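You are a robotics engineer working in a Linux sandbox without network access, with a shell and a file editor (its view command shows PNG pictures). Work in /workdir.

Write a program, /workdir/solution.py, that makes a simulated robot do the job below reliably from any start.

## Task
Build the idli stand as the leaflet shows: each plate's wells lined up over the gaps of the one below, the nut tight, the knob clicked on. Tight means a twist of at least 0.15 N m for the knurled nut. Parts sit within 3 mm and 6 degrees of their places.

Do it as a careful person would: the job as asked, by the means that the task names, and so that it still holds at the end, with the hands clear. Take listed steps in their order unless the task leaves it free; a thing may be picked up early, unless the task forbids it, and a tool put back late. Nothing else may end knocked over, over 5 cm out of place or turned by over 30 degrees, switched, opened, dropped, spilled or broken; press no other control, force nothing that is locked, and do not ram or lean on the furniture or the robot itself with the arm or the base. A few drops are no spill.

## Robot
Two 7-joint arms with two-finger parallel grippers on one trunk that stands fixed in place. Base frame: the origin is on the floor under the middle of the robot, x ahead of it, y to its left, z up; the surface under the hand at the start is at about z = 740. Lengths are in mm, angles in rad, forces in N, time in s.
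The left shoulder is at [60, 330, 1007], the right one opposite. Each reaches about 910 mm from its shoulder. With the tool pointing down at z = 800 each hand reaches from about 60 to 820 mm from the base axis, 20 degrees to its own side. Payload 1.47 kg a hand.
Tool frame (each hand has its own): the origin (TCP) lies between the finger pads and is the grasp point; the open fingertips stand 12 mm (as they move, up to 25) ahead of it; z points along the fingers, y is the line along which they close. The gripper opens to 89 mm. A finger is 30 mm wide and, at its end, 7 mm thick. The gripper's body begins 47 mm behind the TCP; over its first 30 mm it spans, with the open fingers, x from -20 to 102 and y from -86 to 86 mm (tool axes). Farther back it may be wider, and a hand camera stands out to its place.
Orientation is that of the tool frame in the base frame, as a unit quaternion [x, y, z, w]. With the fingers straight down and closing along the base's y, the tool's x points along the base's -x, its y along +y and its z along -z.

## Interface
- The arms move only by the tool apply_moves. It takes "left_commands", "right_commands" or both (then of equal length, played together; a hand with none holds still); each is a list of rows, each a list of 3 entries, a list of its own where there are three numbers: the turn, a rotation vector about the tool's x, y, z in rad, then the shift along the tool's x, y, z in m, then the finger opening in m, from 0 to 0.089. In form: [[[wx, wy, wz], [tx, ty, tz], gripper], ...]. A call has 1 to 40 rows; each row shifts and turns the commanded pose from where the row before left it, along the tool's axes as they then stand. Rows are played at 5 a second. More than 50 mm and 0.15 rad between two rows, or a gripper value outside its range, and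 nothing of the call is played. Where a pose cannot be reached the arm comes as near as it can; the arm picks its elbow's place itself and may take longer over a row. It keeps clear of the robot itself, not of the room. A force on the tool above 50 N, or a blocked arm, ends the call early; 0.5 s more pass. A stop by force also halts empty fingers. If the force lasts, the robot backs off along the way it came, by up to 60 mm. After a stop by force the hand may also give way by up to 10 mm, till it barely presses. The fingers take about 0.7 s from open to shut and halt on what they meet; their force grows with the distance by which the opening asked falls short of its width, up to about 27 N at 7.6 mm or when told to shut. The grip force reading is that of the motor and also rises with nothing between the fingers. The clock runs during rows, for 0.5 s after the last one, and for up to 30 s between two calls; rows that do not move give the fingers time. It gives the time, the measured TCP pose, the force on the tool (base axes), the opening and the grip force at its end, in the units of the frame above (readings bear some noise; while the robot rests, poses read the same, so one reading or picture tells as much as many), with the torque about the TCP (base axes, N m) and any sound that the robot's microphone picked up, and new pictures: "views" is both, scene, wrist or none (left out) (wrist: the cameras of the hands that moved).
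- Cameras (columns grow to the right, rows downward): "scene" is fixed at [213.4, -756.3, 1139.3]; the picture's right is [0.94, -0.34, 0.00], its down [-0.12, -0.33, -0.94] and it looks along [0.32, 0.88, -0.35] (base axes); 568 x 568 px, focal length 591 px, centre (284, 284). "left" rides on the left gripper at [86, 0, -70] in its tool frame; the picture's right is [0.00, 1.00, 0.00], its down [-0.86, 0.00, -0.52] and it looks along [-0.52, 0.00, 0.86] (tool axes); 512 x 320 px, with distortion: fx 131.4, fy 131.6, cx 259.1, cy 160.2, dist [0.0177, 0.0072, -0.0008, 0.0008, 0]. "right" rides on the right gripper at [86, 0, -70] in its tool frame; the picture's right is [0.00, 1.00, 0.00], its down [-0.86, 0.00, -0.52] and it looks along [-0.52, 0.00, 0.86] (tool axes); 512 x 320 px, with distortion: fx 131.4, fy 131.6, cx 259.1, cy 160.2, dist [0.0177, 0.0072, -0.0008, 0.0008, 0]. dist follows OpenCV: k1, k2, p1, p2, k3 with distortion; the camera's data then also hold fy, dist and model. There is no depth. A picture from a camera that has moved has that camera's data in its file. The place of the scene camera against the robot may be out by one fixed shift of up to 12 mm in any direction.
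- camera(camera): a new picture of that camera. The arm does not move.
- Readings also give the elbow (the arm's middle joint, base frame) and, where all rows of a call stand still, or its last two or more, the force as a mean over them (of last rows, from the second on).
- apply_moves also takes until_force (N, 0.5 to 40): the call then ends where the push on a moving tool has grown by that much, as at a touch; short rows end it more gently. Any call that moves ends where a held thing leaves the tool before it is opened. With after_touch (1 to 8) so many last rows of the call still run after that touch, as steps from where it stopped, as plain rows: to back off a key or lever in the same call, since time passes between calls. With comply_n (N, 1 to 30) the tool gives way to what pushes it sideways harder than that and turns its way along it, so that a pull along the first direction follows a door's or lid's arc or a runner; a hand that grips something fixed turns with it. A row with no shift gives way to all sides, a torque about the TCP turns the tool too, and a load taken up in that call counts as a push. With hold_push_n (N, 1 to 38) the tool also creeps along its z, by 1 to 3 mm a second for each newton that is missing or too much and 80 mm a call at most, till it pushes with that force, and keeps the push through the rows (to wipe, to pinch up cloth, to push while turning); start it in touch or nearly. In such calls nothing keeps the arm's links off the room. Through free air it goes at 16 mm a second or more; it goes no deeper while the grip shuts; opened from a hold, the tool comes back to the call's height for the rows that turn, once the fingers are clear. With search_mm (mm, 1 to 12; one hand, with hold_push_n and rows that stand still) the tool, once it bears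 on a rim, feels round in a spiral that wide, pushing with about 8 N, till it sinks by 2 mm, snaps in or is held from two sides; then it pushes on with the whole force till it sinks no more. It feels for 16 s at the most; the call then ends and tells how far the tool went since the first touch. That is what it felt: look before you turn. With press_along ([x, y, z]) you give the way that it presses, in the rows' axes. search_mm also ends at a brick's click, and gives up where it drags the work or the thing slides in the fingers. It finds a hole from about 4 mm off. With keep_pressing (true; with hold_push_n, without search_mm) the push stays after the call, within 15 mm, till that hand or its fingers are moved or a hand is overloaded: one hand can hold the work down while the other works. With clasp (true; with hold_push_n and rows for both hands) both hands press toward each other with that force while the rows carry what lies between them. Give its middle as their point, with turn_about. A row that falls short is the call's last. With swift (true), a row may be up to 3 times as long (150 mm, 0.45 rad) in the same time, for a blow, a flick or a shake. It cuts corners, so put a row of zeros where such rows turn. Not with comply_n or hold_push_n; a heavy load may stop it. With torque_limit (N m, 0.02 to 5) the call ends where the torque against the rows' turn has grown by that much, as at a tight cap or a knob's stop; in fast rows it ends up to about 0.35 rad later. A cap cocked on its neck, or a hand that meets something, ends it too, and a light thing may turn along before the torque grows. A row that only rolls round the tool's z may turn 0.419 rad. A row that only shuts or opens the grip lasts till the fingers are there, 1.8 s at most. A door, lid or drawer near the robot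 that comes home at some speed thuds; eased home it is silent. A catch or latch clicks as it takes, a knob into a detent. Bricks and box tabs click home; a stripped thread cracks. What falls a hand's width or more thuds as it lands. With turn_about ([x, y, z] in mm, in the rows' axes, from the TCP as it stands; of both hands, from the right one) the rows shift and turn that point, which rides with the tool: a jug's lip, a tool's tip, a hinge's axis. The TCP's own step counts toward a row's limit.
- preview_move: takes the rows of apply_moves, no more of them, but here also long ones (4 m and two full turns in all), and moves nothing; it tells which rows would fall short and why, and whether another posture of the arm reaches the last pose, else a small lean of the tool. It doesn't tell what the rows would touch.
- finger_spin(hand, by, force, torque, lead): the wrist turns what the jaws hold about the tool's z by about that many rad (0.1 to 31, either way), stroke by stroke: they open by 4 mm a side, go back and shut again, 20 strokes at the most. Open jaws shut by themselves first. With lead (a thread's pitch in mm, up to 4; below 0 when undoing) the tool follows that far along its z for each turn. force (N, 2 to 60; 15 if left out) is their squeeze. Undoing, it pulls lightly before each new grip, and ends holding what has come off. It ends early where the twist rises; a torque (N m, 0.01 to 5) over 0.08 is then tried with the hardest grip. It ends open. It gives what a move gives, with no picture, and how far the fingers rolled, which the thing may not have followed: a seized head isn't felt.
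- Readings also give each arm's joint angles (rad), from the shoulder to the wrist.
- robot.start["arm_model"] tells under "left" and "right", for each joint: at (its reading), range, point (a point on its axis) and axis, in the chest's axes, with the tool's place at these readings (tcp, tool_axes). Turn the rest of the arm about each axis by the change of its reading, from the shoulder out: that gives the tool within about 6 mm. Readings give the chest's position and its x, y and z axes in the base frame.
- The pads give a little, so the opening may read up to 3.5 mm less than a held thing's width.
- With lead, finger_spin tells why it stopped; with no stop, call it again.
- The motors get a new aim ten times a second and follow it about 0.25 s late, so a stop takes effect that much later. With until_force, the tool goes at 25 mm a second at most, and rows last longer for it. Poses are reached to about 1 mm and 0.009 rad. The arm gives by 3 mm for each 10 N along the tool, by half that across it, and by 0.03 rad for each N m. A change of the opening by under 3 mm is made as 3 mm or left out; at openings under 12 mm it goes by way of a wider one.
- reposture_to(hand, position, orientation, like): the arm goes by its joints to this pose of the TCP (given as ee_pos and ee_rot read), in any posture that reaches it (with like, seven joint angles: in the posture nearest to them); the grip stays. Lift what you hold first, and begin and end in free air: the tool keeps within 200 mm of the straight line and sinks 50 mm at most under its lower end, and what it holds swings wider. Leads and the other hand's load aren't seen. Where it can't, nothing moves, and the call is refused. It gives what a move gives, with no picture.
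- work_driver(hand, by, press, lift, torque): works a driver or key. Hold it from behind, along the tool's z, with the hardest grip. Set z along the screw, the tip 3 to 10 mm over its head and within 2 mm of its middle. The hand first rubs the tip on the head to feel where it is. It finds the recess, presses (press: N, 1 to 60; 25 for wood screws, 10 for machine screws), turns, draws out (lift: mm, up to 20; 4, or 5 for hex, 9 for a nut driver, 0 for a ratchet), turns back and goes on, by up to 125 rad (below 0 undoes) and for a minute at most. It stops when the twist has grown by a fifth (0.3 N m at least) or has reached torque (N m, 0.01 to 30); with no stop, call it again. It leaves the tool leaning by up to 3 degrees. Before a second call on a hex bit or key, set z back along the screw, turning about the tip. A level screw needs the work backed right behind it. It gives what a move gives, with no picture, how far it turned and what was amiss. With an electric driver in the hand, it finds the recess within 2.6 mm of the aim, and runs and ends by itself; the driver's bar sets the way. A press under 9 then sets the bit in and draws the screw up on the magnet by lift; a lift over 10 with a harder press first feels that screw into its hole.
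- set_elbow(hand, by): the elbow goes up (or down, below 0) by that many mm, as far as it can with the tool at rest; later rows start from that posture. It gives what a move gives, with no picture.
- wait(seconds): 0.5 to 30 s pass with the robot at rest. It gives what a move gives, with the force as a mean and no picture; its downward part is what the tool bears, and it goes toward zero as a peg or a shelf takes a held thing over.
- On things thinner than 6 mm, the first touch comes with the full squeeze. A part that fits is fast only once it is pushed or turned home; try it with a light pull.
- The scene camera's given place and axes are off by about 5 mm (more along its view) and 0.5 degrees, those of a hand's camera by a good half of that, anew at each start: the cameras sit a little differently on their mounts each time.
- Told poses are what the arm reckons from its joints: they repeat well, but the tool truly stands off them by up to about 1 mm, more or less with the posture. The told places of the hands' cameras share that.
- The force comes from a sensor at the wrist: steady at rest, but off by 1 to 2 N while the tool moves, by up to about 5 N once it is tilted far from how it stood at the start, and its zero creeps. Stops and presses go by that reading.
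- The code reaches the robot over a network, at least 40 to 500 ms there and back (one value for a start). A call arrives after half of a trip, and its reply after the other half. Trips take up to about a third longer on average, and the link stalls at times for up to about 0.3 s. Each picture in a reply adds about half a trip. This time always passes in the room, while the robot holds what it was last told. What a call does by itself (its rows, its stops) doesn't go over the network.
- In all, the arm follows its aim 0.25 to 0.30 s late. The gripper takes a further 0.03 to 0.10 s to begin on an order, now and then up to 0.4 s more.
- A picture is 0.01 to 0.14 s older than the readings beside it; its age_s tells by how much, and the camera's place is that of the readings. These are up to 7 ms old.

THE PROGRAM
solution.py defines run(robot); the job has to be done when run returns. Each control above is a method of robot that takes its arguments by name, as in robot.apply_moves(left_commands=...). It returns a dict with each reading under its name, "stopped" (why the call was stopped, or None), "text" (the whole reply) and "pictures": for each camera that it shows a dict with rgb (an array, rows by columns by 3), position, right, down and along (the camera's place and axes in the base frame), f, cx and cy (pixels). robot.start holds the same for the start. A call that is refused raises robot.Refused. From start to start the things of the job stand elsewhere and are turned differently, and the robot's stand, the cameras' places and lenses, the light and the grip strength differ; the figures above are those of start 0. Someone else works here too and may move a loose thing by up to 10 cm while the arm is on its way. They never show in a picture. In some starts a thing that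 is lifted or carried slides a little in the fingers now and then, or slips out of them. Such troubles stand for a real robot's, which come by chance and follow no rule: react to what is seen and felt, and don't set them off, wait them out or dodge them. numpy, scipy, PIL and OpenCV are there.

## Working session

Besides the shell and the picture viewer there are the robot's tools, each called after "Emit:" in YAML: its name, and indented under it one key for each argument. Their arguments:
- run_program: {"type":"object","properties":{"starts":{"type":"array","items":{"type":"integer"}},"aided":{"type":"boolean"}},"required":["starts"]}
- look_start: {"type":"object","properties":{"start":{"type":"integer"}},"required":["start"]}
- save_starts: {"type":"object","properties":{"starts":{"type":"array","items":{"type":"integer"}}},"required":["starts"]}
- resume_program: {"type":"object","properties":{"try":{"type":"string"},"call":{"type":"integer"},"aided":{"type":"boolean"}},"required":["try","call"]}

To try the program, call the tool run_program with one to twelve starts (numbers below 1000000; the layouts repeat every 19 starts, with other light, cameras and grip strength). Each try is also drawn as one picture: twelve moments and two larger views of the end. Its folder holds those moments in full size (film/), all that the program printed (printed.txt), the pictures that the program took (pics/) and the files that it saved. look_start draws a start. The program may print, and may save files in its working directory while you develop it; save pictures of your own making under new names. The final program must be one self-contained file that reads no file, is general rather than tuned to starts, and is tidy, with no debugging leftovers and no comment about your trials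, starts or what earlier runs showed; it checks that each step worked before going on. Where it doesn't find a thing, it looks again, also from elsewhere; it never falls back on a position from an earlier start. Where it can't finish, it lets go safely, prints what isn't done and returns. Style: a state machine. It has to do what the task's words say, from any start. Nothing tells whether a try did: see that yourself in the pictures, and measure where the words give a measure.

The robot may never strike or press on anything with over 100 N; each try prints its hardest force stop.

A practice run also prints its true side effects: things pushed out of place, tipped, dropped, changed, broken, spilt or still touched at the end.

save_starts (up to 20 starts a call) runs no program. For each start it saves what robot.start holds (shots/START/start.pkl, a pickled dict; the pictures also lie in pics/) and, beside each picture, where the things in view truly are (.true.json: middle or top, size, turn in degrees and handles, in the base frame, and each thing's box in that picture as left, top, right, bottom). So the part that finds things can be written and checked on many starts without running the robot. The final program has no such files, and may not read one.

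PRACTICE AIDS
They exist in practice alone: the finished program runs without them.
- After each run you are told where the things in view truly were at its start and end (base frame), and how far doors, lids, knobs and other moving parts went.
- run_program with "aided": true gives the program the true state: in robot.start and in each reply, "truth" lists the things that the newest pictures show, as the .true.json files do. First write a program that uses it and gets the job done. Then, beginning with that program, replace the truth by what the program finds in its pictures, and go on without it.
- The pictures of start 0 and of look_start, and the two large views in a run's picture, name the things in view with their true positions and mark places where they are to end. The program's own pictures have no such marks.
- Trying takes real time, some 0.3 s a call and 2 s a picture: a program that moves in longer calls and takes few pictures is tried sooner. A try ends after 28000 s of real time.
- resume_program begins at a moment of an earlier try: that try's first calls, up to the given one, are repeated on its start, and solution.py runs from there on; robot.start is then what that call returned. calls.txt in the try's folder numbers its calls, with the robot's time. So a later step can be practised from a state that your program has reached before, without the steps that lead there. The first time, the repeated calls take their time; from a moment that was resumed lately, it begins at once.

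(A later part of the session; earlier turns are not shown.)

Emit:
run_program:
  starts: [174,202,19,20,21,23,26,27,28,29,32,34]
  aided: true

```text
start 174: the program ran to its end; ended at 1536 s after 570 calls; force stops 0; side effects: none; picture: runs/042_start174/film.png
truly, at the start (base frame, mm): idli stand foot middle [633.0, 64.0, 832.0], turned 90.0 degrees; idli plate middle [543.0, 411.0, 759.0], turned 100.0 degrees; brass spacer middle [714.0, 465.0, 755.0], turned -105.0 degrees; idli plate middle [543.0, 239.0, 759.0], turned 165.0 degrees; brass spacer middle [690.0, 184.0, 757.0], turned 35.0 degrees; idli plate middle [697.0, 325.0, 759.0], turned 130.0 degrees; brass spacer middle [745.0, 200.0, 759.0], turned 90.0 degrees; idli plate middle [542.0, -124.0, 759.0], turned -170.0 degrees; brass spacer middle [881.0, -223.0, 746.0], turned -89.0 degrees; idli plate middle [543.0, -296.0, 759.0], turned 115.0 degrees; brass spacer middle [683.0, -317.0, 755.0], turned -149.0 degrees; drip hood middle [697.0, -210.0, 759.0], turned 90.0 degrees; knurled nut middle [744.0, -85.0, 755.0], turned 90.0 degrees; black lifting knob middle [745.0, -335.0, 764.0], turned 90.0 degrees; hood board middle [620.0, -210.0, 749.0], turned -90.0 degrees; plate board middle [620.0, 325.0, 749.0], turned -90.0 degrees
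truly, at the end (base frame, mm): idli stand foot middle [610.0, 39.0, 832.0], turned 79.0 degrees; idli plate middle [610.0, 39.0, 863.0], turned 50.0 degrees; idli plate middle [611.0, 39.0, 791.0], turned 109.0 degrees; idli plate middle [610.0, 39.0, 839.0], turned 110.0 degrees; idli plate middle [610.0, 39.0, 767.0], turned 170.0 degrees; idli plate middle [611.0, 39.0, 815.0], turned 170.0 degrees; drip hood middle [610.0, 39.0, 887.0], turned 71.0 degrees; knurled nut middle [610.0, 39.0, 902.0], turned 15.0 degrees; striped tea towel middle [166.0, 830.0, 987.0], its own corners [[307.0, 837.0, 862.0], [32.0, 843.0, 861.0], [32.0, 821.0, 870.0], [305.0, 825.0, 869.0]], 6% lying open; plate board middle [620.0, 325.0, 749.0], turned -90.0 degrees
The idli stand is built.

start 202: the program ran to its end; ended at 1447 s after 602 calls; force stops 0; side effects: none; picture: runs/042_start202/film.png
truly, at the start (base frame, mm): idli stand foot middle [515.0, 114.0, 832.0], turned -75.0 degrees; idli plate middle [393.0, 461.0, 759.0], turned 100.0 degrees; brass spacer middle [577.0, 520.0, 755.0], turned 30.0 degrees; idli plate middle [346.0, 203.0, 756.0], turned 100.0 degrees; brass spacer middle [553.0, 233.0, 755.0], turned 161.0 degrees; idli plate middle [547.0, 375.0, 759.0], turned 130.0 degrees; brass spacer middle [595.0, 250.0, 759.0], turned 90.0 degrees; idli plate middle [393.0, -69.0, 759.0], turned -170.0 degrees; brass spacer middle [535.0, -30.0, 759.0], turned 90.0 degrees; idli plate middle [393.0, -241.0, 759.0], turned 115.0 degrees; brass spacer middle [535.0, -280.0, 759.0], turned 90.0 degrees; drip hood middle [547.0, -155.0, 759.0], turned 90.0 degrees; knurled nut middle [595.0, -30.0, 755.0], turned 90.0 degrees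; black lifting knob middle [595.0, -280.0, 764.0], turned 90.0 degrees; hood board middle [470.0, -155.0, 749.0], turned -90.0 degrees; plate board middle [470.0, 375.0, 749.0], turned -90.0 degrees
truly, at the end (base frame, mm): idli stand foot middle [512.0, 113.0, 832.0], turned -77.0 degrees; idli plate middle [511.0, 113.0, 862.0], turned 69.0 degrees; idli plate middle [512.0, 113.0, 791.0], turned 131.0 degrees; idli plate middle [512.0, 113.0, 815.0], turned 71.0 degrees; idli plate middle [512.0, 114.0, 767.0], turned -167.0 degrees; idli plate middle [512.0, 113.0, 838.0], turned 130.0 degrees; drip hood middle [511.0, 113.0, 886.0], turned 90.0 degrees; knurled nut middle [512.0, 113.0, 902.0], turned -5.0 degrees; black lifting knob middle [512.0, 113.0, 928.0], turned 90.0 degrees; plate board middle [470.0, 375.0, 749.0], turned -90.0 degrees; folded orange t-shirt middle [485.0, -695.0, 771.0], turned -89.0 degrees; folded white t-shirt middle [495.0, -691.0, 750.0], turned -91.0 degrees; red napkin middle [628.0, 676.0, 755.0], its own corners [[659.0, 710.0, 741.0], [709.0, 660.0, 741.0], [672.0, 598.0, 741.0], [536.0, 752.0, 741.0]], 32% lying open
The idli stand is built.

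start 19: the program ran to its end; ended at 2216 s after 852 calls; force stops 0; side effects: idli plate was dropped, not set down; idli nut was dropped, not set down; picture: runs/042_start19/film.png
truly, at the start (base frame, mm): idli stand foot middle [568.0, 110.0, 832.0], turned -73.0 degrees; idli plate middle [443.0, 461.0, 759.0], turned 100.0 degrees; brass spacer middle [636.0, 512.0, 755.0], turned 145.0 degrees; idli plate middle [443.0, 289.0, 759.0], turned 165.0 degrees; brass spacer middle [585.0, 250.0, 759.0], turned 90.0 degrees; idli plate middle [597.0, 375.0, 759.0], turned 130.0 degrees; brass spacer middle [645.0, 250.0, 759.0], turned 90.0 degrees; idli plate middle [443.0, -69.0, 759.0], turned -170.0 degrees; brass spacer middle [585.0, -30.0, 759.0], turned 90.0 degrees; idli plate middle [443.0, -241.0, 759.0], turned 115.0 degrees; brass spacer middle [565.0, -286.0, 755.0], turned -50.0 degrees; drip hood middle [597.0, -155.0, 759.0], turned 90.0 degrees; knurled nut middle [645.0, -30.0, 755.0], turned 90.0 degrees; black lifting knob middle [645.0, -280.0, 764.0], turned 90.0 degrees; hood board middle [520.0, -155.0, 749.0], turned -90.0 degrees; plate board middle [520.0, 375.0, 749.0], turned -90.0 degrees
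truly, at the end (base frame, mm): idli stand foot middle [560.0, 139.0, 832.0], turned -78.0 degrees; idli plate middle [560.0, 139.0, 839.0], turned 99.0 degrees; idli plate middle [561.0, 139.0, 767.0], turned 162.0 degrees; idli plate middle [560.0, 139.0, 815.0], turned 160.0 degrees; idli plate middle [560.0, 139.0, 791.0], turned -140.0 degrees; idli plate middle [560.0, 139.0, 862.0], turned 158.0 degrees; drip hood middle [560.0, 139.0, 886.0], turned 77.0 degrees; knurled nut middle [560.0, 139.0, 902.0], turned -140.0 degrees; black lifting knob middle [560.0, 139.0, 928.0], turned 57.0 degrees; plate board middle [520.0, 375.0, 749.0], turned -90.0 degrees; folded orange t-shirt middle [535.0, -694.0, 771.0], turned -89.0 degrees; folded white t-shirt middle [545.0, -690.0, 750.0], turned -91.0 degrees
The idli stand is built.

start 20: the program ran to its end; ended at 1835 s after 763 calls; force stops 0; side effects: none; picture: runs/042_start20/film.png
truly, at the start (base frame, mm): idli stand foot middle [482.0, 54.0, 832.0], turned -116.0 degrees; idli plate middle [393.0, 411.0, 759.0], turned 100.0 degrees; brass spacer middle [500.0, 459.0, 755.0], turned 169.0 degrees; idli plate middle [393.0, 239.0, 759.0], turned 165.0 degrees; brass spacer middle [535.0, 200.0, 759.0], turned 90.0 degrees; idli plate middle [547.0, 325.0, 759.0], turned 130.0 degrees; brass spacer middle [595.0, 200.0, 759.0], turned 90.0 degrees; idli plate middle [376.0, -124.0, 759.0], turned -170.0 degrees; brass spacer middle [517.0, -84.0, 759.0], turned 90.0 degrees; idli plate middle [377.0, -296.0, 759.0], turned 115.0 degrees; brass spacer middle [519.0, -334.0, 759.0], turned 90.0 degrees; drip hood middle [530.0, -209.0, 759.0], turned 90.0 degrees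; knurled nut middle [577.0, -83.0, 755.0], turned 90.0 degrees; black lifting knob middle [579.0, -333.0, 764.0], turned 90.0 degrees; plate board middle [470.0, 325.0, 749.0], turned -90.0 degrees; hood board middle [453.0, -209.0, 749.0], turned -90.0 degrees
truly, at the end (base frame, mm): idli stand foot middle [472.0, 80.0, 832.0], turned -128.0 degrees; idli plate middle [472.0, 80.0, 838.0], turned 75.0 degrees; idli plate middle [473.0, 80.0, 767.0], turned 138.0 degrees; idli plate middle [472.0, 81.0, 815.0], turned 135.0 degrees; idli plate middle [472.0, 80.0, 791.0], turned -164.0 degrees; idli plate middle [473.0, 80.0, 862.0], turned 134.0 degrees; drip hood middle [472.0, 80.0, 886.0], turned 68.0 degrees; knurled nut middle [472.0, 80.0, 902.0], turned -180.0 degrees; black lifting knob middle [472.0, 80.0, 928.0], turned -143.0 degrees; plate board middle [470.0, 325.0, 749.0], turned -90.0 degrees; folded orange t-shirt middle [485.0, -744.0, 771.0], turned -89.0 degrees; folded white t-shirt middle [495.0, -740.0, 750.0], turned -91.0 degrees; red napkin middle [627.0, 627.0, 755.0], its own corners [[659.0, 660.0, 741.0], [709.0, 610.0, 741.0], [672.0, 549.0, 741.0], [536.0, 702.0, 741.0]], 32% lying open; hood board middle [453.0, -209.0, 749.0], turned -90.0 degrees
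The idli stand is built.

start 21: the program ran to its end; ended at 1471 s after 620 calls; force stops 0; side effects: none; picture: runs/042_start21/film.png
truly, at the start (base frame, mm): idli stand foot middle [589.0, 219.0, 832.0], turned -81.0 degrees; idli plate middle [493.0, 561.0, 759.0], turned 100.0 degrees; brass spacer middle [714.0, 605.0, 755.0], turned -167.0 degrees; idli plate middle [493.0, 389.0, 759.0], turned 165.0 degrees; brass spacer middle [658.0, 346.0, 755.0], turned 154.0 degrees; idli plate middle [647.0, 475.0, 759.0], turned 130.0 degrees; brass spacer middle [695.0, 350.0, 759.0], turned 90.0 degrees; idli plate middle [493.0, 31.0, 759.0], turned -170.0 degrees; brass spacer middle [635.0, 70.0, 759.0], turned 90.0 degrees; idli plate middle [493.0, -141.0, 759.0], turned 115.0 degrees; brass spacer middle [660.0, -163.0, 755.0], turned 66.0 degrees; drip hood middle [647.0, -55.0, 759.0], turned 90.0 degrees; knurled nut middle [695.0, 70.0, 755.0], turned 90.0 degrees; black lifting knob middle [718.0, -178.0, 764.0], turned -13.0 degrees; plate board middle [570.0, 475.0, 749.0], turned -90.0 degrees; hood board middle [570.0, -55.0, 749.0], turned -90.0 degrees
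truly, at the end (base frame, mm): idli plate middle [590.0, 221.0, 839.0], turned 13.0 degrees; idli plate middle [589.0, 220.0, 791.0], turned 134.0 degrees; idli plate middle [589.0, 220.0, 815.0], turned 73.0 degrees; idli plate middle [589.0, 221.0, 767.0], turned -166.0 degrees; idli plate middle [589.0, 221.0, 863.0], turned -168.0 degrees; drip hood middle [590.0, 221.0, 886.0], turned 107.0 degrees; knurled nut middle [589.0, 220.0, 902.0], turned 38.0 degrees; black lifting knob middle [589.0, 220.0, 928.0], turned -87.0 degrees; plate board middle [570.0, 475.0, 749.0], turned -90.0 degrees; folded orange t-shirt middle [585.0, -594.0, 771.0], turned -89.0 degrees; folded white t-shirt middle [595.0, -590.0, 750.0], turned -91.0 degrees
The idli stand is built.

start 23: the program ran to its end; ended at 3037 s after 1240 calls; force stops 0; side effects: none; picture: runs/042_start23/film.png
truly, at the start (base frame, mm): idli stand foot middle [571.0, 112.0, 832.0], turned -103.0 degrees; idli plate middle [493.0, 461.0, 759.0], turned 100.0 degrees; brass spacer middle [672.0, 535.0, 755.0], turned 15.0 degrees; idli plate middle [493.0, 289.0, 759.0], turned 165.0 degrees; brass spacer middle [635.0, 250.0, 759.0], turned 90.0 degrees; idli plate middle [647.0, 375.0, 759.0], turned 130.0 degrees; brass spacer middle [695.0, 250.0, 759.0], turned 90.0 degrees; idli plate middle [486.0, -71.0, 759.0], turned -171.0 degrees; brass spacer middle [628.0, -34.0, 759.0], turned 89.0 degrees; idli plate middle [482.0, -243.0, 759.0], turned 114.0 degrees; brass spacer middle [748.0, -197.0, 746.0], turned 180.0 degrees; drip hood middle [638.0, -160.0, 759.0], turned 89.0 degrees; knurled nut middle [805.0, -170.0, 746.0], turned -10.0 degrees; black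 lifting knob middle [675.0, -267.0, 764.0], turned 43.0 degrees; hood board middle [561.0, -158.0, 749.0], turned -91.0 degrees; plate board middle [570.0, 375.0, 749.0], turned -90.0 degrees
truly, at the end (base frame, mm): idli stand foot middle [573.0, 112.0, 832.0], turned -106.0 degrees; idli plate middle [574.0, 112.0, 839.0], turned 11.0 degrees; idli plate middle [574.0, 112.0, 791.0], turned 132.0 degrees; idli plate middle [574.0, 112.0, 815.0], turned 71.0 degrees; idli plate middle [574.0, 112.0, 767.0], turned -167.0 degrees; idli plate middle [574.0, 112.0, 862.0], turned -169.0 degrees; drip hood middle [573.0, 112.0, 886.0], turned 89.0 degrees; knurled nut middle [573.0, 112.0, 902.0], turned -16.0 degrees; black lifting knob middle [733.0, 213.0, 755.0], turned -49.0 degrees; plate board middle [568.0, 378.0, 749.0], turned -90.0 degrees; folded orange t-shirt middle [585.0, -694.0, 771.0], turned -89.0 degrees; folded white t-shirt middle [595.0, -690.0, 750.0], turned -91.0 degrees
Not done: knob (step 13)

start 26: the program ran to its end; ended at 2700 s after 1113 calls; force stops 0; side effects: none; picture: runs/042_start26/film.png
truly, at the start (base frame, mm): idli stand foot middle [524.0, 162.0, 832.0], turned -92.0 degrees; idli plate middle [443.0, 511.0, 759.0], turned 100.0 degrees; brass spacer middle [633.0, 577.0, 755.0], turned -11.0 degrees; idli plate middle [443.0, 339.0, 759.0], turned 165.0 degrees; brass spacer middle [585.0, 300.0, 759.0], turned 90.0 degrees; idli plate middle [597.0, 425.0, 759.0], turned 130.0 degrees; brass spacer middle [645.0, 300.0, 759.0], turned 90.0 degrees; idli plate middle [443.0, -19.0, 759.0], turned -170.0 degrees; brass spacer middle [585.0, 20.0, 759.0], turned 90.0 degrees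; idli plate middle [443.0, -191.0, 759.0], turned 115.0 degrees; brass spacer middle [585.0, -230.0, 759.0], turned 90.0 degrees; drip hood middle [597.0, -105.0, 759.0], turned 90.0 degrees; knurled nut middle [645.0, 20.0, 755.0], turned 90.0 degrees; black lifting knob middle [692.0, -218.0, 755.0], turned 122.0 degrees; hood board middle [520.0, -105.0, 749.0], turned -90.0 degrees; plate board middle [520.0, 425.0, 749.0], turned -90.0 degrees
truly, at the end (base frame, mm): idli stand foot middle [522.0, 162.0, 832.0], turned -94.0 degrees; idli plate middle [523.0, 163.0, 839.0], turned 131.0 degrees; idli plate middle [522.0, 163.0, 791.0], turned 131.0 degrees; idli plate middle [522.0, 162.0, 815.0], turned 71.0 degrees; idli plate middle [522.0, 163.0, 767.0], turned -167.0 degrees; idli plate middle [523.0, 163.0, 862.0], turned -169.0 degrees; drip hood middle [522.0, 162.0, 886.0], turned 80.0 degrees; knurled nut middle [522.0, 162.0, 902.0], turned -16.0 degrees; black lifting knob middle [522.0, 162.0, 928.0], turned -75.0 degrees; plate board middle [520.0, 425.0, 749.0], turned -90.0 degrees; folded orange t-shirt middle [535.0, -644.0, 771.0], turned -89.0 degrees; folded white t-shirt middle [545.0, -640.0, 750.0], turned -91.0 degrees
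The idli stand is built.

start 27: the program ran to its end; ended at 2445 s after 1112 calls; force stops 0; side effects: idli knob on the floor; picture: runs/042_start27/film.png
truly, at the start (base frame, mm): idli stand foot middle [599.0, 114.0, 832.0], turned -94.0 degrees; idli plate middle [446.0, 481.0, 759.0], turned -104.0 degrees; brass spacer middle [667.0, 537.0, 755.0], turned -131.0 degrees; idli plate middle [493.0, 289.0, 759.0], turned 165.0 degrees; brass spacer middle [635.0, 250.0, 759.0], turned 90.0 degrees; idli plate middle [647.0, 375.0, 759.0], turned 130.0 degrees; brass spacer middle [695.0, 250.0, 759.0], turned 90.0 degrees; idli plate middle [493.0, -69.0, 759.0], turned -170.0 degrees; brass spacer middle [635.0, -30.0, 759.0], turned 90.0 degrees; idli plate middle [493.0, -241.0, 759.0], turned 115.0 degrees; brass spacer middle [651.0, -279.0, 758.0], turned 36.0 degrees; drip hood middle [647.0, -155.0, 759.0], turned 90.0 degrees; knurled nut middle [691.0, -18.0, 755.0], turned 121.0 degrees; black lifting knob middle [802.0, -284.0, 755.0], turned 176.0 degrees; hood board middle [570.0, -155.0, 749.0], turned -90.0 degrees; plate board middle [570.0, 375.0, 749.0], turned -90.0 degrees
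truly, at the end (base frame, mm): idli stand foot middle [598.0, 113.0, 832.0], turned -95.0 degrees; idli plate middle [597.0, 113.0, 862.0], turned 178.0 degrees; idli plate middle [598.0, 113.0, 815.0], turned 178.0 degrees; idli plate middle [598.0, 113.0, 839.0], turned 118.0 degrees; idli plate middle [597.0, 113.0, 767.0], turned 179.0 degrees; idli plate middle [598.0, 113.0, 791.0], turned 119.0 degrees; drip hood middle [597.0, 113.0, 886.0], turned 93.0 degrees; knurled nut middle [598.0, 113.0, 902.0], turned 91.0 degrees; plate board middle [570.0, 375.0, 749.0], turned -90.0 degrees; folded orange t-shirt middle [585.0, -695.0, 771.0], turned -89.0 degrees; folded white t-shirt middle [595.0, -691.0, 750.0], turned -91.0 degrees
Not done: knob (step 13)

start 28: the program ran to its end; ended at 2196 s after 987 calls; force stops 0; side effects: none; picture: runs/042_start28/film.png
truly, at the start (base frame, mm): idli stand foot middle [440.0, 66.0, 832.0], turned -9.0 degrees; idli plate middle [393.0, 411.0, 759.0], turned 100.0 degrees; brass spacer middle [620.0, 496.0, 751.0], turned -15.0 degrees; idli plate middle [393.0, 239.0, 759.0], turned 165.0 degrees; brass spacer middle [548.0, 192.0, 758.0], turned -150.0 degrees; idli plate middle [547.0, 325.0, 759.0], turned 130.0 degrees; brass spacer middle [595.0, 200.0, 759.0], turned 90.0 degrees; idli plate middle [391.0, -114.0, 759.0], turned -172.0 degrees; brass spacer middle [534.0, -80.0, 759.0], turned 88.0 degrees; idli plate middle [386.0, -286.0, 759.0], turned 113.0 degrees; brass spacer middle [526.0, -330.0, 759.0], turned 88.0 degrees; drip hood middle [542.0, -205.0, 759.0], turned 88.0 degrees; knurled nut middle [743.0, -261.0, 746.0], turned -148.0 degrees; black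 lifting knob middle [600.0, -335.0, 764.0], turned 106.0 degrees; hood board middle [465.0, -203.0, 749.0], turned -92.0 degrees; plate board middle [470.0, 325.0, 749.0], turned -90.0 degrees
truly, at the end (base frame, mm): idli stand foot middle [413.0, 63.0, 832.0], turned -15.0 degrees; idli plate middle [413.0, 63.0, 839.0], turned 98.0 degrees; idli plate middle [414.0, 63.0, 767.0], turned 158.0 degrees; idli plate middle [414.0, 63.0, 815.0], turned 158.0 degrees; idli plate middle [413.0, 63.0, 791.0], turned -142.0 degrees; idli plate middle [413.0, 63.0, 863.0], turned 158.0 degrees; drip hood middle [413.0, 63.0, 887.0], turned 78.0 degrees; knurled nut middle [413.0, 63.0, 903.0], turned -3.0 degrees; black lifting knob middle [413.0, 63.0, 928.0], turned -45.0 degrees; plate board middle [470.0, 325.0, 749.0], turned -90.0 degrees; folded orange t-shirt middle [485.0, -744.0, 771.0], turned -89.0 degrees; folded white t-shirt middle [495.0, -740.0, 750.0], turned -91.0 degrees; red napkin middle [627.0, 627.0, 754.0], its own corners [[659.0, 660.0, 741.0], [709.0, 610.0, 741.0], [670.0, 550.0, 741.0], [536.0, 702.0, 741.0]], 32% lying open; hood board middle [464.0, -207.0, 749.0], turned -91.0 degrees
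The idli stand is built.

start 29: the program ran to its end; ended at 1944 s after 833 calls; force stops 0; side effects: none; picture: runs/042_start29/film.png
truly, at the start (base frame, mm): idli stand foot middle [661.0, 5.0, 832.0], turned -10.0 degrees; idli plate middle [500.0, 374.0, 759.0], turned 174.0 degrees; brass spacer middle [627.0, 408.0, 755.0], turned -118.0 degrees; idli plate middle [543.0, 189.0, 759.0], turned 165.0 degrees; brass spacer middle [685.0, 150.0, 759.0], turned 90.0 degrees; idli plate middle [697.0, 275.0, 759.0], turned 130.0 degrees; brass spacer middle [761.0, 146.0, 757.0], turned 94.0 degrees; idli plate middle [543.0, -169.0, 759.0], turned -170.0 degrees; brass spacer middle [685.0, -130.0, 759.0], turned 90.0 degrees; idli plate middle [543.0, -341.0, 759.0], turned 115.0 degrees; brass spacer middle [685.0, -380.0, 759.0], turned 90.0 degrees; drip hood middle [697.0, -255.0, 759.0], turned 90.0 degrees; knurled nut middle [849.0, -344.0, 746.0], turned -110.0 degrees; black lifting knob middle [737.0, -373.0, 764.0], turned 42.0 degrees; plate board middle [620.0, 275.0, 749.0], turned -90.0 degrees; hood board middle [620.0, -255.0, 749.0], turned -90.0 degrees
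truly, at the end (base frame, mm): idli stand foot middle [661.0, 6.0, 832.0], turned -14.0 degrees; idli plate middle [662.0, 6.0, 863.0], turned 144.0 degrees; idli plate middle [662.0, 6.0, 767.0], turned 146.0 degrees; idli plate middle [662.0, 6.0, 839.0], turned 84.0 degrees; idli plate middle [661.0, 6.0, 791.0], turned -156.0 degrees; idli plate middle [661.0, 6.0, 815.0], turned 145.0 degrees; drip hood middle [662.0, 6.0, 886.0], turned 78.0 degrees; knurled nut middle [661.0, 6.0, 902.0], turned 80.0 degrees; black lifting knob middle [661.0, 6.0, 928.0], turned 121.0 degrees; striped tea towel middle [166.0, 780.0, 987.0], its own corners [[307.0, 787.0, 862.0], [32.0, 793.0, 861.0], [32.0, 771.0, 870.0], [305.0, 775.0, 869.0]], 6% lying open; plate board middle [620.0, 275.0, 749.0], turned -90.0 degrees; hood board middle [620.0, -255.0, 749.0], turned -90.0 degrees
The idli stand is built.

start 32: the program ran to its end; ended at 2774 s after 1204 calls; force stops 0; side effects: none; picture: runs/042_start32/film.png
truly, at the start (base frame, mm): idli stand foot middle [661.0, 201.0, 832.0], turned -88.0 degrees; idli plate middle [543.0, 561.0, 759.0], turned 100.0 degrees; brass spacer middle [668.0, 634.0, 755.0], turned 157.0 degrees; idli plate middle [478.0, 226.0, 750.0], turned -77.0 degrees; brass spacer middle [688.0, 332.0, 755.0], turned -84.0 degrees; idli plate middle [697.0, 475.0, 759.0], turned 130.0 degrees; brass spacer middle [745.0, 335.0, 758.0], turned 173.0 degrees; idli plate middle [527.0, 29.0, 759.0], turned -170.0 degrees; brass spacer middle [668.0, 69.0, 759.0], turned 90.0 degrees; idli plate middle [528.0, -143.0, 759.0], turned 115.0 degrees; brass spacer middle [652.0, -184.0, 755.0], turned -10.0 degrees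; drip hood middle [681.0, -56.0, 759.0], turned 90.0 degrees; knurled nut middle [728.0, 69.0, 755.0], turned 90.0 degrees; black lifting knob middle [789.0, -165.0, 755.0], turned -84.0 degrees; hood board middle [604.0, -57.0, 749.0], turned -90.0 degrees; plate board middle [620.0, 475.0, 749.0], turned -90.0 degrees
truly, at the end (base frame, mm): idli stand foot middle [625.0, 200.0, 832.0], turned -94.0 degrees; idli plate middle [626.0, 199.0, 815.0], turned 69.0 degrees; idli plate middle [625.0, 199.0, 791.0], turned -111.0 degrees; idli plate middle [625.0, 199.0, 863.0], turned 70.0 degrees; idli plate middle [626.0, 200.0, 767.0], turned -171.0 degrees; idli plate middle [625.0, 199.0, 839.0], turned 129.0 degrees; drip hood middle [625.0, 200.0, 887.0], turned 92.0 degrees; knurled nut middle [625.0, 200.0, 903.0], turned 37.0 degrees; black lifting knob middle [778.0, 201.0, 755.0], turned 91.0 degrees; plate board middle [620.0, 475.0, 749.0], turned -90.0 degrees; folded orange t-shirt middle [635.0, -595.0, 771.0], turned -89.0 degrees; folded white t-shirt middle [645.0, -591.0, 750.0], turned -91.0 degrees
Not done: knob (step 13)

start 34: the program ran to its end; ended at 1383 s after 578 calls; force stops 0; side effects: none; picture: runs/042_start34/film.png
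truly, at the start (base frame, mm): idli stand foot middle [460.0, 210.0, 832.0], turned -90.0 degrees; idli plate middle [343.0, 561.0, 759.0], turned 100.0 degrees; brass spacer middle [558.0, 608.0, 755.0], turned -128.0 degrees; idli plate middle [277.0, 218.0, 750.0], turned -109.0 degrees; brass spacer middle [464.0, 333.0, 755.0], turned -32.0 degrees; idli plate middle [497.0, 475.0, 759.0], turned 130.0 degrees; brass spacer middle [545.0, 350.0, 759.0], turned 90.0 degrees; idli plate middle [344.0, 25.0, 759.0], turned -171.0 degrees; brass spacer middle [670.0, -56.0, 746.0], turned 143.0 degrees; idli plate middle [340.0, -147.0, 759.0], turned 114.0 degrees; brass spacer middle [481.0, -189.0, 759.0], turned 89.0 degrees; drip hood middle [496.0, -65.0, 759.0], turned 89.0 degrees; knurled nut middle [547.0, 59.0, 755.0], turned 89.0 degrees; black lifting knob middle [541.0, -191.0, 764.0], turned 89.0 degrees; hood board middle [419.0, -63.0, 749.0], turned -91.0 degrees; plate board middle [420.0, 475.0, 749.0], turned -90.0 degrees
truly, at the end (base frame, mm): idli stand foot middle [460.0, 210.0, 832.0], turned -93.0 degrees; idli plate middle [460.0, 210.0, 838.0], turned 58.0 degrees; idli plate middle [460.0, 209.0, 767.0], turned -121.0 degrees; idli plate middle [459.0, 210.0, 815.0], turned 119.0 degrees; idli plate middle [459.0, 210.0, 791.0], turned 179.0 degrees; idli plate middle [460.0, 210.0, 862.0], turned 119.0 degrees; drip hood middle [460.0, 210.0, 886.0], turned 86.0 degrees; knurled nut middle [460.0, 210.0, 902.0], turned -35.0 degrees; black lifting knob middle [460.0, 210.0, 928.0], turned -38.0 degrees; folded orange t-shirt middle [435.0, -595.0, 771.0], turned -89.0 degrees; plate board middle [420.0, 475.0, 749.0], turned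 -90.0 degrees; folded white t-shirt middle [445.0, -590.0, 750.0], turned -91.0 degrees
The idli stand is built.
```

```bash
cd /workdir/dev; for s in 174 202 19 20 23 26 27 28 32; do echo "== $s"; awk '/^\[/{last=$1" "$3} /^!!/{s=substr($0,4,70); if(s==p){n++}else{if(n)print "    x" n+1; n=0; print "  " last " " s}; p=s} /STAGE|\] slide|\] align|take_back/{print "  " substr($0,1,80)} /Traceback|Error/{print} END{if(n)print "    x" n+1}' ../runs/042_start$s/trace.txt; done
```

```text
== 174
  [3 c123 grasp: the spacer has left the fingers
  [7 t749 c306 cpu8] choose spacer right [ 872.3 -217.8  746.5] cost 2.46 STAGE
  [9 c384 choose: no spacer is in sight and in reach
  [9 t995 c397 cpu1] slide 
  [9 t1025 c411 cpu1] align 
  [13 c565 The idli stand is built.
== 202
  [10 c298 grasp: the fingers missed the hood
  [11 c380 carry: the nut has left the fingers
  [11 c432 grasp: the nut has left the fingers
  [13 c597 The idli stand is built.
== 19
  [0 c30 carry: the plate has left the fingers
  [11 c422 carry: the nut has left the fingers
  [11 c491 INJECT nut 10 of 142
  [11 c491 carry: the nut has left the fingers
  [11 c553 choose: no nut is in sight and in reach
  [11 t1375 c563 cpu0] slide 
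  [11 t1464 c600 cpu0] take_back 
  [11 t1464 c600 cpu11] choose nut right [560.7 141.3 903. ] cost 0.91 STAGE
  [12 c749 INJECT knob 19 of 145
  [12 c749 carry: the knob has left the fingers
  [12 t2078 c802 cpu7] choose knob right [ 439.1 -247.1  763.7] cost 0.70 STAGE
  [13 c850 The idli stand is built.
== 20
  [11 c421 INJECT low nut 3 of 10
  [11 c421 carry: the nut has left the fingers
  [11 c482 choose: no nut is in sight and in reach
  [11 t1124 c492 cpu0] slide 
  [11 t1177 c518 cpu0] take_back 
  [11 t1177 c518 cpu13] choose nut right [471.2  81.6 903. ] cost 0.84 STAGE
  [12 c665 INJECT low knob 6 of 22
  [12 c665 carry: the knob has left the fingers
  [13 c759 The idli stand is built.
== 23
  [11 c435 INJECT nut 21 of 142
  [11 c435 carry: the nut has left the fingers
  [11 t1171 c487 cpu2] choose nut right [626.7  29.2 746. ] cost 0.51 STAGE
  [12 c569 INJECT knob 21 of 145
  [12 c569 carry: the knob has left the fingers
  [12 t1613 c618 cpu1] choose knob left [726.8 202.9 755.5] cost 1.82 STAGE
  [12 t1635 c626 cpu4] choose knob left [729.7 204.5 756.5] cost 1.84 STAGE
  [12 c632 grasp: the knob has left the fingers
  [12 t1765 c684 cpu2] choose knob left [724.3 207.8 755.5] cost 2.15 STAGE
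  [12 t1788 c692 cpu3] choose knob left [732.6 210.1 754.4] cost 1.91 STAGE
  [12 c699 grasp: the fingers missed the knob
  [12 t1928 c756 cpu2] choose knob left [724.3 207.8 755.5] cost 1.55 STAGE
  [12 t1952 c764 cpu3] choose knob left [732.3 211.6 754.8] cost 2.41 STAGE
  [12 t2070 c817 cpu2] choose knob left [726.8 210.3 755.5] cost 1.54 STAGE
  [12 t2092 c825 cpu3] choose knob left [732.  212.7 755.7] cost 2.96 STAGE
  [12 t2219 c883 cpu1] choose knob left [724.3 210.3 755.5] cost 3.16 STAGE
    x3
  [12 c891 choose: no knob is in sight and in reach
  [12 t2352 c945 cpu1] choose knob left [726.8 212.7 755.5] cost 3.20 STAGE
  [12 t2468 c995 cpu2] choose knob left [726.8 212.7 755.5] cost 1.54 STAGE
  [12 t2594 c1050 cpu1] choose knob left [724.3 210.3 755.5] cost 3.18 STAGE
  [12 t2722 c1112 cpu2] choose knob left [726.8 212.7 755.5] cost 1.55 STAGE
  [12 t2836 c1162 cpu2] choose knob left [726.8 212.8 755.5] cost 1.54 STAGE
  [12 t2857 c1170 cpu3] choose knob left [731.3 215.5 757.3] cost 3.10 STAGE
  [12 t2992 c1228 cpu1] choose knob left [726.8 212.8 755.5] cost 4.25 STAGE
    x7
  [12 c1236 Not done: knob (step 13)
== 26
  [1 c69 seat: the spacer has left the fingers
  [11 c334 grasp: the nut has left the fingers
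  [11 c393 INJECT low nut 8 of 12
  [11 c393 carry: the nut has left the fingers
  [11 t1056 c453 cpu4] choose nut right [628.9  74.  752.2] cost 0.06 STAGE
  [11 c453 approach: the nut is not where it was seen
  [11 t1199 c520 cpu4] choose nut right [628.4  74.4 752.4] cost 0.76 STAGE
  [11 t1305 c570 cpu2] choose nut right [629.9  75.4 746. ] cost 1.47 STAGE
  [11 t1321 c575 cpu14] choose nut right [627.2  61.9 765.1] cost 1.82 STAGE
  [11 t1349 c580 cpu12] choose nut right [631.5  62.5 753.5] cost 2.62 STAGE
  [11 t1478 c639 cpu2] choose nut right [629.6  74.9 746. ] cost 2.17 STAGE
  [11 t1496 c645 cpu5] choose nut left [626.2  62.8 758.5] cost 0.50 STAGE
  [11 t1527 c655 cpu4] choose nut left [628.5  73.8 752.6] cost 1.77 STAGE
    x3
  [11 c692 carry: the nut has left the fingers
    x2
  [12 c894 INJECT knob 43 of 145
  [12 c894 carry: the knob has left the fingers
  [12 t2425 c1017 cpu5] choose knob right [579.4 -19.1 765.4] cost 2.85 STAGE
  [12 t2467 c1027 cpu9] choose knob right [579.4 -20.1 765.4] cost 0.03 STAGE
  [12 t2550 c1056 cpu5] choose knob left [446.1 -22.5 765.4] cost 2.24 STAGE
    x2
  [13 c1107 The idli stand is built.
== 27
  [11 c347 INJECT low nut 8 of 10
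  [11 c347 carry: the nut has left the fingers
  [11 t939 c402 cpu2] choose nut right [654.4  16.9 751. ] cost 2.27 STAGE
  [11 c416 set_down: the nut cannot be brought to its place as it is held
  [11 t1092 c472 cpu2] choose nut right [656.5  19.2 749.9] cost 0.61 STAGE
  [12 c573 INJECT knob 5 of 145
  [12 c573 carry: the knob has left the fingers
  [12 c618 choose: no knob is in sight and in reach
    x11
  [12 c1107 Not done: knob (step 13)
== 28
  [2 c78 grasp: the plate has left the fingers
  [11 c461 grasp: the nut has left the fingers
  [11 c530 INJECT nut 17 of 142
  [11 c530 carry: the nut has left the fingers
  [11 c590 choose: no nut is in sight and in reach
  [11 t1267 c600 cpu0] slide 
  [11 t1364 c643 cpu0] take_back 
  [11 t1364 c643 cpu14] choose nut right [412.2  64.  903. ] cost 1.01 STAGE
  [12 c795 INJECT knob 21 of 145
  [12 c795 carry: the knob has left the fingers
  [12 t1921 c851 cpu5] choose knob left [ 639.6 -150.9  756.6] cost 0.11 STAGE
  [13 c983 The idli stand is built.
== 32
  [3 c113 grasp: the spacer has left the fingers
    x2
  [11 c525 INJECT nut 17 of 142
  [11 c525 carry: the nut has left the fingers
  [11 c580 choose: no nut is in sight and in reach
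  [11 t1411 c592 cpu0] slide 
  [12 c670 INJECT knob 9 of 145
  [12 c670 carry: the knob has left the fingers
  [12 c723 choose: no knob is in sight and in reach
  [12 t1866 c735 cpu0] slide 
    x11
  [12 c1199 Not done: knob (step 13)
```

```bash
cd /workdir/dev; sed -n 1,45p ../runs/042_start19/trace.txt | cut -c1-170; ls ../runs/042_start19; cat ../runs/042_start19/printed.txt | head; grep -l "dropped" ../runs/*/*.txt ../runs/*/*.json 2>/dev/null | head
```

```text
     stand [568.7 109.8] yaw 0.0 73
     stand [ 585.  -150.2] yaw 0.0 25
     stand [ 616.5 -156.5] yaw 0.0 19
     stand [617.8 392.1] yaw 0.0 34
     stand [458.4 -72.6] yaw 0.0 38
     stand [432.  -76.2] yaw 0.0 37
     stand [ 594.8 -169.3] yaw 0.0 23
     stand [449.4 301.5] yaw 0.0 40
     stand [595.4 361.1] yaw 0.0 36
[0 t32 c17 cpu4] survey [568.7 109.8] h(597,-155) p(444,461) p(599,375) p(444,289) p(444,-68) p(444,-241) s(587,250) s(647,250) s(637,512) s(585,-30) s(565,-285) n(645,-3
[0 t32 c17 cpu3] choose plate right [444.1 288.9 761. ] cost 0.87 
     part [443.2 290.4 757.4] tilt 0 [71. 68.]
     part [443.2 290.4 757.4] tilt 0 [70. 69. 62.]
[0 t59 c25 cpu1] approach 
     held [ 0.   0.  -0.2] 6.8 deg [63.]
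[0 t70 c30 cpu0] grasp open 19.6
     held [ 0.  0. -0.] 0.1 deg [64.]
!! carry: the plate has left the fingers
[0 t80 c34 cpu0] recover 
     stand [568.  110.7] yaw 0.0 67
     stand [568.  110.7] yaw 0.0 67
     stand [ 591.8 -142.2] yaw 0.0 22
     stand [ 593.4 -170.6] yaw 0.0 25
     stand [502.9 162.8] yaw 0.0 32
     stand [ 614.1 -154.2] yaw 0.0 19
     stand [ 425.5 -238.3] yaw 0.0 34
     stand [497.9 147.6] yaw 0.0 33
     stand [451.7 -60.8] yaw 0.0 37
[0 t175 c84 cpu11] survey [568.  110.7] h(597,-155) p(597,375) p(507,151) p(444,461) p(444,-241) p(444,-70) s(645,250) s(637,512) s(585,250) s(585,-30) s(565,-285) n(645,
[0 t175 c84 cpu1] choose plate right [507.2 151.2 759.7] cost 1.03 
     part [508.8 150.7 756.5] tilt 12 [85. 77.]
     part [508.7 150.8 756.6] tilt 12 [85. 77. 73.]
[0 t202 c91 cpu1] approach 
     held [ 0.   0.  -0.3] 0.3 deg [68.]
[0 t212 c96 cpu0] grasp open 20.6
     held [-0.   0.  -0.1] 0.3 deg [68.]
     held [ 1.1  0.6 -4.4] 0.4 deg [70.]
     stand [570.7 109.3] yaw 0.0 70
[0 t222 c99 cpu1] carry 
     feel True [570.1 109.6 922.4] dF [-0.2  0.3  0.2]
     feel True [569.8 110.1 921. ] dF [-0.4  0.1  0.5]
     feel True [573.1 108.7 923.4] dF [-0.1  0.1  1.4]
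     feel True [569.9 109.  922.1] dF [-0.5  0.5  1.2]
     feel True [570.4 109.9 922.4] dF [-0.8 -0.5  0.7]
     feel False [569.3 108.6 916. ] dF [-0.9  1.5  0.1]
calls.txt
film
film.png
log.pkl
pics
printed.txt
solution.py
trace.txt
The idli stand is built.
```

```bash
cd /workdir/dev; awk '/^\[11 /{f=1} f' ../runs/042_start19/trace.txt | grep -v "     stand" | cut -c1-150 | head -90; cat t_drop.py
```

```text
[11 t1033 c411 cpu0] release 
[11 t1033 c411 cpu1] choose nut right [646.3 -30.3 754.5] cost 0.60 
     part [645.6 -28.5 748.3] tilt 0 [75. 80.]
     part [645.6 -28.5 748.2] tilt 0 [76. 80. 80.]
[11 t1050 c417 cpu3] approach 
     held [ 0.  0. -0.] 0.0 deg [64.]
[11 t1061 c422 cpu0] grasp open 25.9
!! carry: the nut has left the fingers
[11 t1066 c424 cpu0] recover 
[11 t1148 c469 cpu3] survey [568.  110.6] k(653,-288) n(605,-25) n(897,258)
[11 t1148 c469 cpu2] choose nut right [605. -25. 755.] cost 0.59 
     part [605.8 -23.9 748. ] tilt 0 [77. 79.]
     part [605.8 -23.9 748. ] tilt 0 [77. 79. 82.]
[11 t1172 c477 cpu3] approach 
     feel True [607.2 -28.1 786.1] dF [-0.1 -0.5  0.3]
[11 t1179 c480 cpu0] grasp open 41.6
[11 t1179 c480 cpu1] choose nut right [605.8 -23.9 754. ] cost 0.72 
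     part [606.6 -24.7 748.9] tilt 0 [74. 77.]
     part [606.7 -24.5 748.5] tilt 0 [74. 76. 74.]
[11 t1194 c486 cpu0] approach 
     held [ 0.  -0.  -0.2] 0.0 deg [75.]
[11 t1205 c491 cpu0] grasp open 27.3
     held [ 0.  -0.   0.3] 0.0 deg [69.]
!! INJECT nut 10 of 142
!! carry: the nut has left the fingers
[11 t1215 c496 cpu0] recover 
[11 t1314 c546 cpu3] survey [568.  110.4] k(645,-280) n(604,19)
[11 t1314 c546 cpu1] choose nut right [603.9  18.8 746. ] cost 0.58 
     part [601.5  17.1 744.8] tilt 22 [67. 65.]
[11 t1333 c553 cpu4] approach 
!! choose: no nut is in sight and in reach
[11 t1333 c553 cpu0] recover 
     feel False [568.5 106.4 919.2] dF [-0.1  0.3  0.2]
     feel False [561.2 137.3 919.6] dF [ 0.8 -4.7  0.6]
[11 t1375 c563 cpu0] slide 
[11 t1375 c563 cpu1] choose nut right [601.2  19.4 750.4] cost 0.63 
     part [602.   16.5 744.6] tilt 26 [63. 72.]
     part [601.5  16.  745.4] tilt 25 [61. 69. 71.]
[11 t1392 c569 cpu9] approach 
     held [ 0.   0.  -0.3] 0.0 deg [67.]
[11 t1409 c574 cpu0] grasp open 25.9
     held [ 0.  -0.   0.6] 0.0 deg [73.]
     held [ 0.   0.  -0.8] 0.0 deg [64.]
[11 t1418 c577 cpu0] carry 
     feel True [560.1 141.1 922.9] dF [ 0.7 -0.5  0.7]
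     feel True [561.1 140.2 922. ] dF [-0.5 -0.3  0.4]
     feel False [560.7 140.2 916. ] dF [ 0.2 -0.2  0. ]
[11 t1449 c592 cpu0] thread [560.7 140.2 916. ] 
     feel False [560.9 140.2 910. ] dF [-0.4  0.2 -0.1]
     feel False [560.9 140.2 910. ] dF [ 0.   0.  -0.1]
     feel False [560.6 139.9 898.7] dF [ 0.2  0.1 -0.2]
     held [ 0.  -0.   0.4] 0.0 deg [68.]
     feel False [560.6 140.1 898.9] dF [ 0.3 -0.2  0.1]
[11 t1461 c598 cpu0] seat [560.6 140.1 898.9] 
[11 t1464 c600 cpu0] take_back 
[11 t1464 c600 cpu11] choose nut right [560.7 141.3 903. ] cost 0.91 STAGE
     part [561.2 139.6 896.6] tilt 0 [70. 61.]
     part [561.1 139.5 896.8] tilt 0 [70. 60. 72.]
[11 t1497 c609 cpu8] approach 
     held [0.  0.  0.2] 0.0 deg [70.]
[11 t1514 c614 cpu0] grasp open 25.5
     feel True [444.7 -70.3 761. ] dF [-0.1 -0.2  1. ]
[11 t1530 c619 cpu0] set_down 
[11 t1630 c672 cpu3] survey [560.4 140.9] k(647,-279) n(440,-70)
[11 t1630 c672 cpu2] choose nut right [440. -70. 755.] cost 0.68 
     part [444.7 -69.  761.4] tilt 90 [78. 78.]
[11 t1647 c678 cpu3] approach 
[11 t1647 c678 cpu1] choose nut right [440.4 -64.9 761.4] cost 0.95 
     part [445.9 -69.5 761.5] tilt 90 [65. 72.]
     part [446.1 -70.  761.5] tilt 90 [64. 71. 57.]
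[11 t1670 c685 cpu6] approach 
     held [-0.   0.  -0.1] 0.0 deg [66.]
[11 t1683 c690 cpu0] grasp open 25.9
     held [-0.   0.   0.2] 0.0 deg [69.]
     held [ 0.  0. -0.] 0.0 deg [68.]
[11 t1694 c693 cpu0] carry 
     feel False [560.6 139.9 915.7] dF [-0.2  0.   0.2]
[11 t1706 c698 cpu0] thread [560.6 139.9 915.7] 
     feel False [560.4 140.  910. ] dF [-0.2 -0.2  0.2]
     feel True [560.3 140.1 904. ] dF [-0.2 -0.1 -0.1]
[11 t1710 c700 cpu0] seat [560.3 140.1 904. ] 
[12 t1714 c702 cpu0] release 
[12 t1714 c702 cpu0] choose 
[12 t1906 c721 cpu0] screw [559.9 138.9 925.3] the twist at the wrist rose to the torque asked for
[12 t1924 c732 cpu0] tighten [560.1 138.6 925. ] None
[12 t1924 c732 cpu1] choose knob right [ 647.  -279.3  764.5] cost 0.66 
     part [ 646.  -278.5  748. ] tilt 0 [83. 85.]
     part [ 646.2 -278.4  747.8] tilt 0 [84. 84. 85.]
[12 t1955 c744 cpu4] approach 
     held [-0.   0.   0.6] 0.0 deg [68.]
# t_drop.py run : where dropped things came to lie
from t_survey import *
import re
def drops(run,st):
    L=loadrun(run,st); tr=open(f'/workdir/runs/{run:03d}_start{st}/trace.txt').read().split('\n'); out=[]; last=0
    for n,l in enumerate(tr):
        m=re.match(r'\[(\d+) t\d+ c(\d+)',l)
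        if m: step,last=int(m[1]),int(m[2])
        if 'left the fingers' in l: out.append((step,last,tr[n-1][10:] if 'INJECT' in tr[n-1] else 'real '+l[3:30]))
    return L,out
if __name__=='__main__':
  run=int(sys.argv[1])
  for st in list(map(int,sys.argv[2:])) or starts(run):
    L,D=drops(run,st); S=list(surveys(L))
    for n,(step,c,what) in enumerate(D):
        nxt=[(i,j) for i,j in S if i>c and (n+1==len(D) or i<=D[n+1][1])]
        if not nxt: print(st,step,c,what,'-> no survey'); continue
        i,j=nxt[0]; w=world_at(L,i).world; k=STEPS[step]
        if len(w.stack)>step: print(st,step,c,what,'-> regripped'); continue
        T=[t for t in truth_of(L[i+1:j]) if KN[t['name']] is k and np.linalg.norm(np.array(t['centre'][:2])-w.stand[:2,3])>4 and all(np.linalg.norm(p.middle-t['centre'])>12 for p in w.parts)]
        later=max(e['extra'].get('step',0) for e in L[j:]+L[-1:])>step
        print(st,step,'c%d'%i,what,'->',[('r%.0f'%np.linalg.norm(np.array(t['centre'][:2])-w.stand[:2,3]),'z%.0f'%t['centre'][2],'tilt%d'%t['tilt']) for t in T],'seat',w.seat_z,'OK' if later else '')
```

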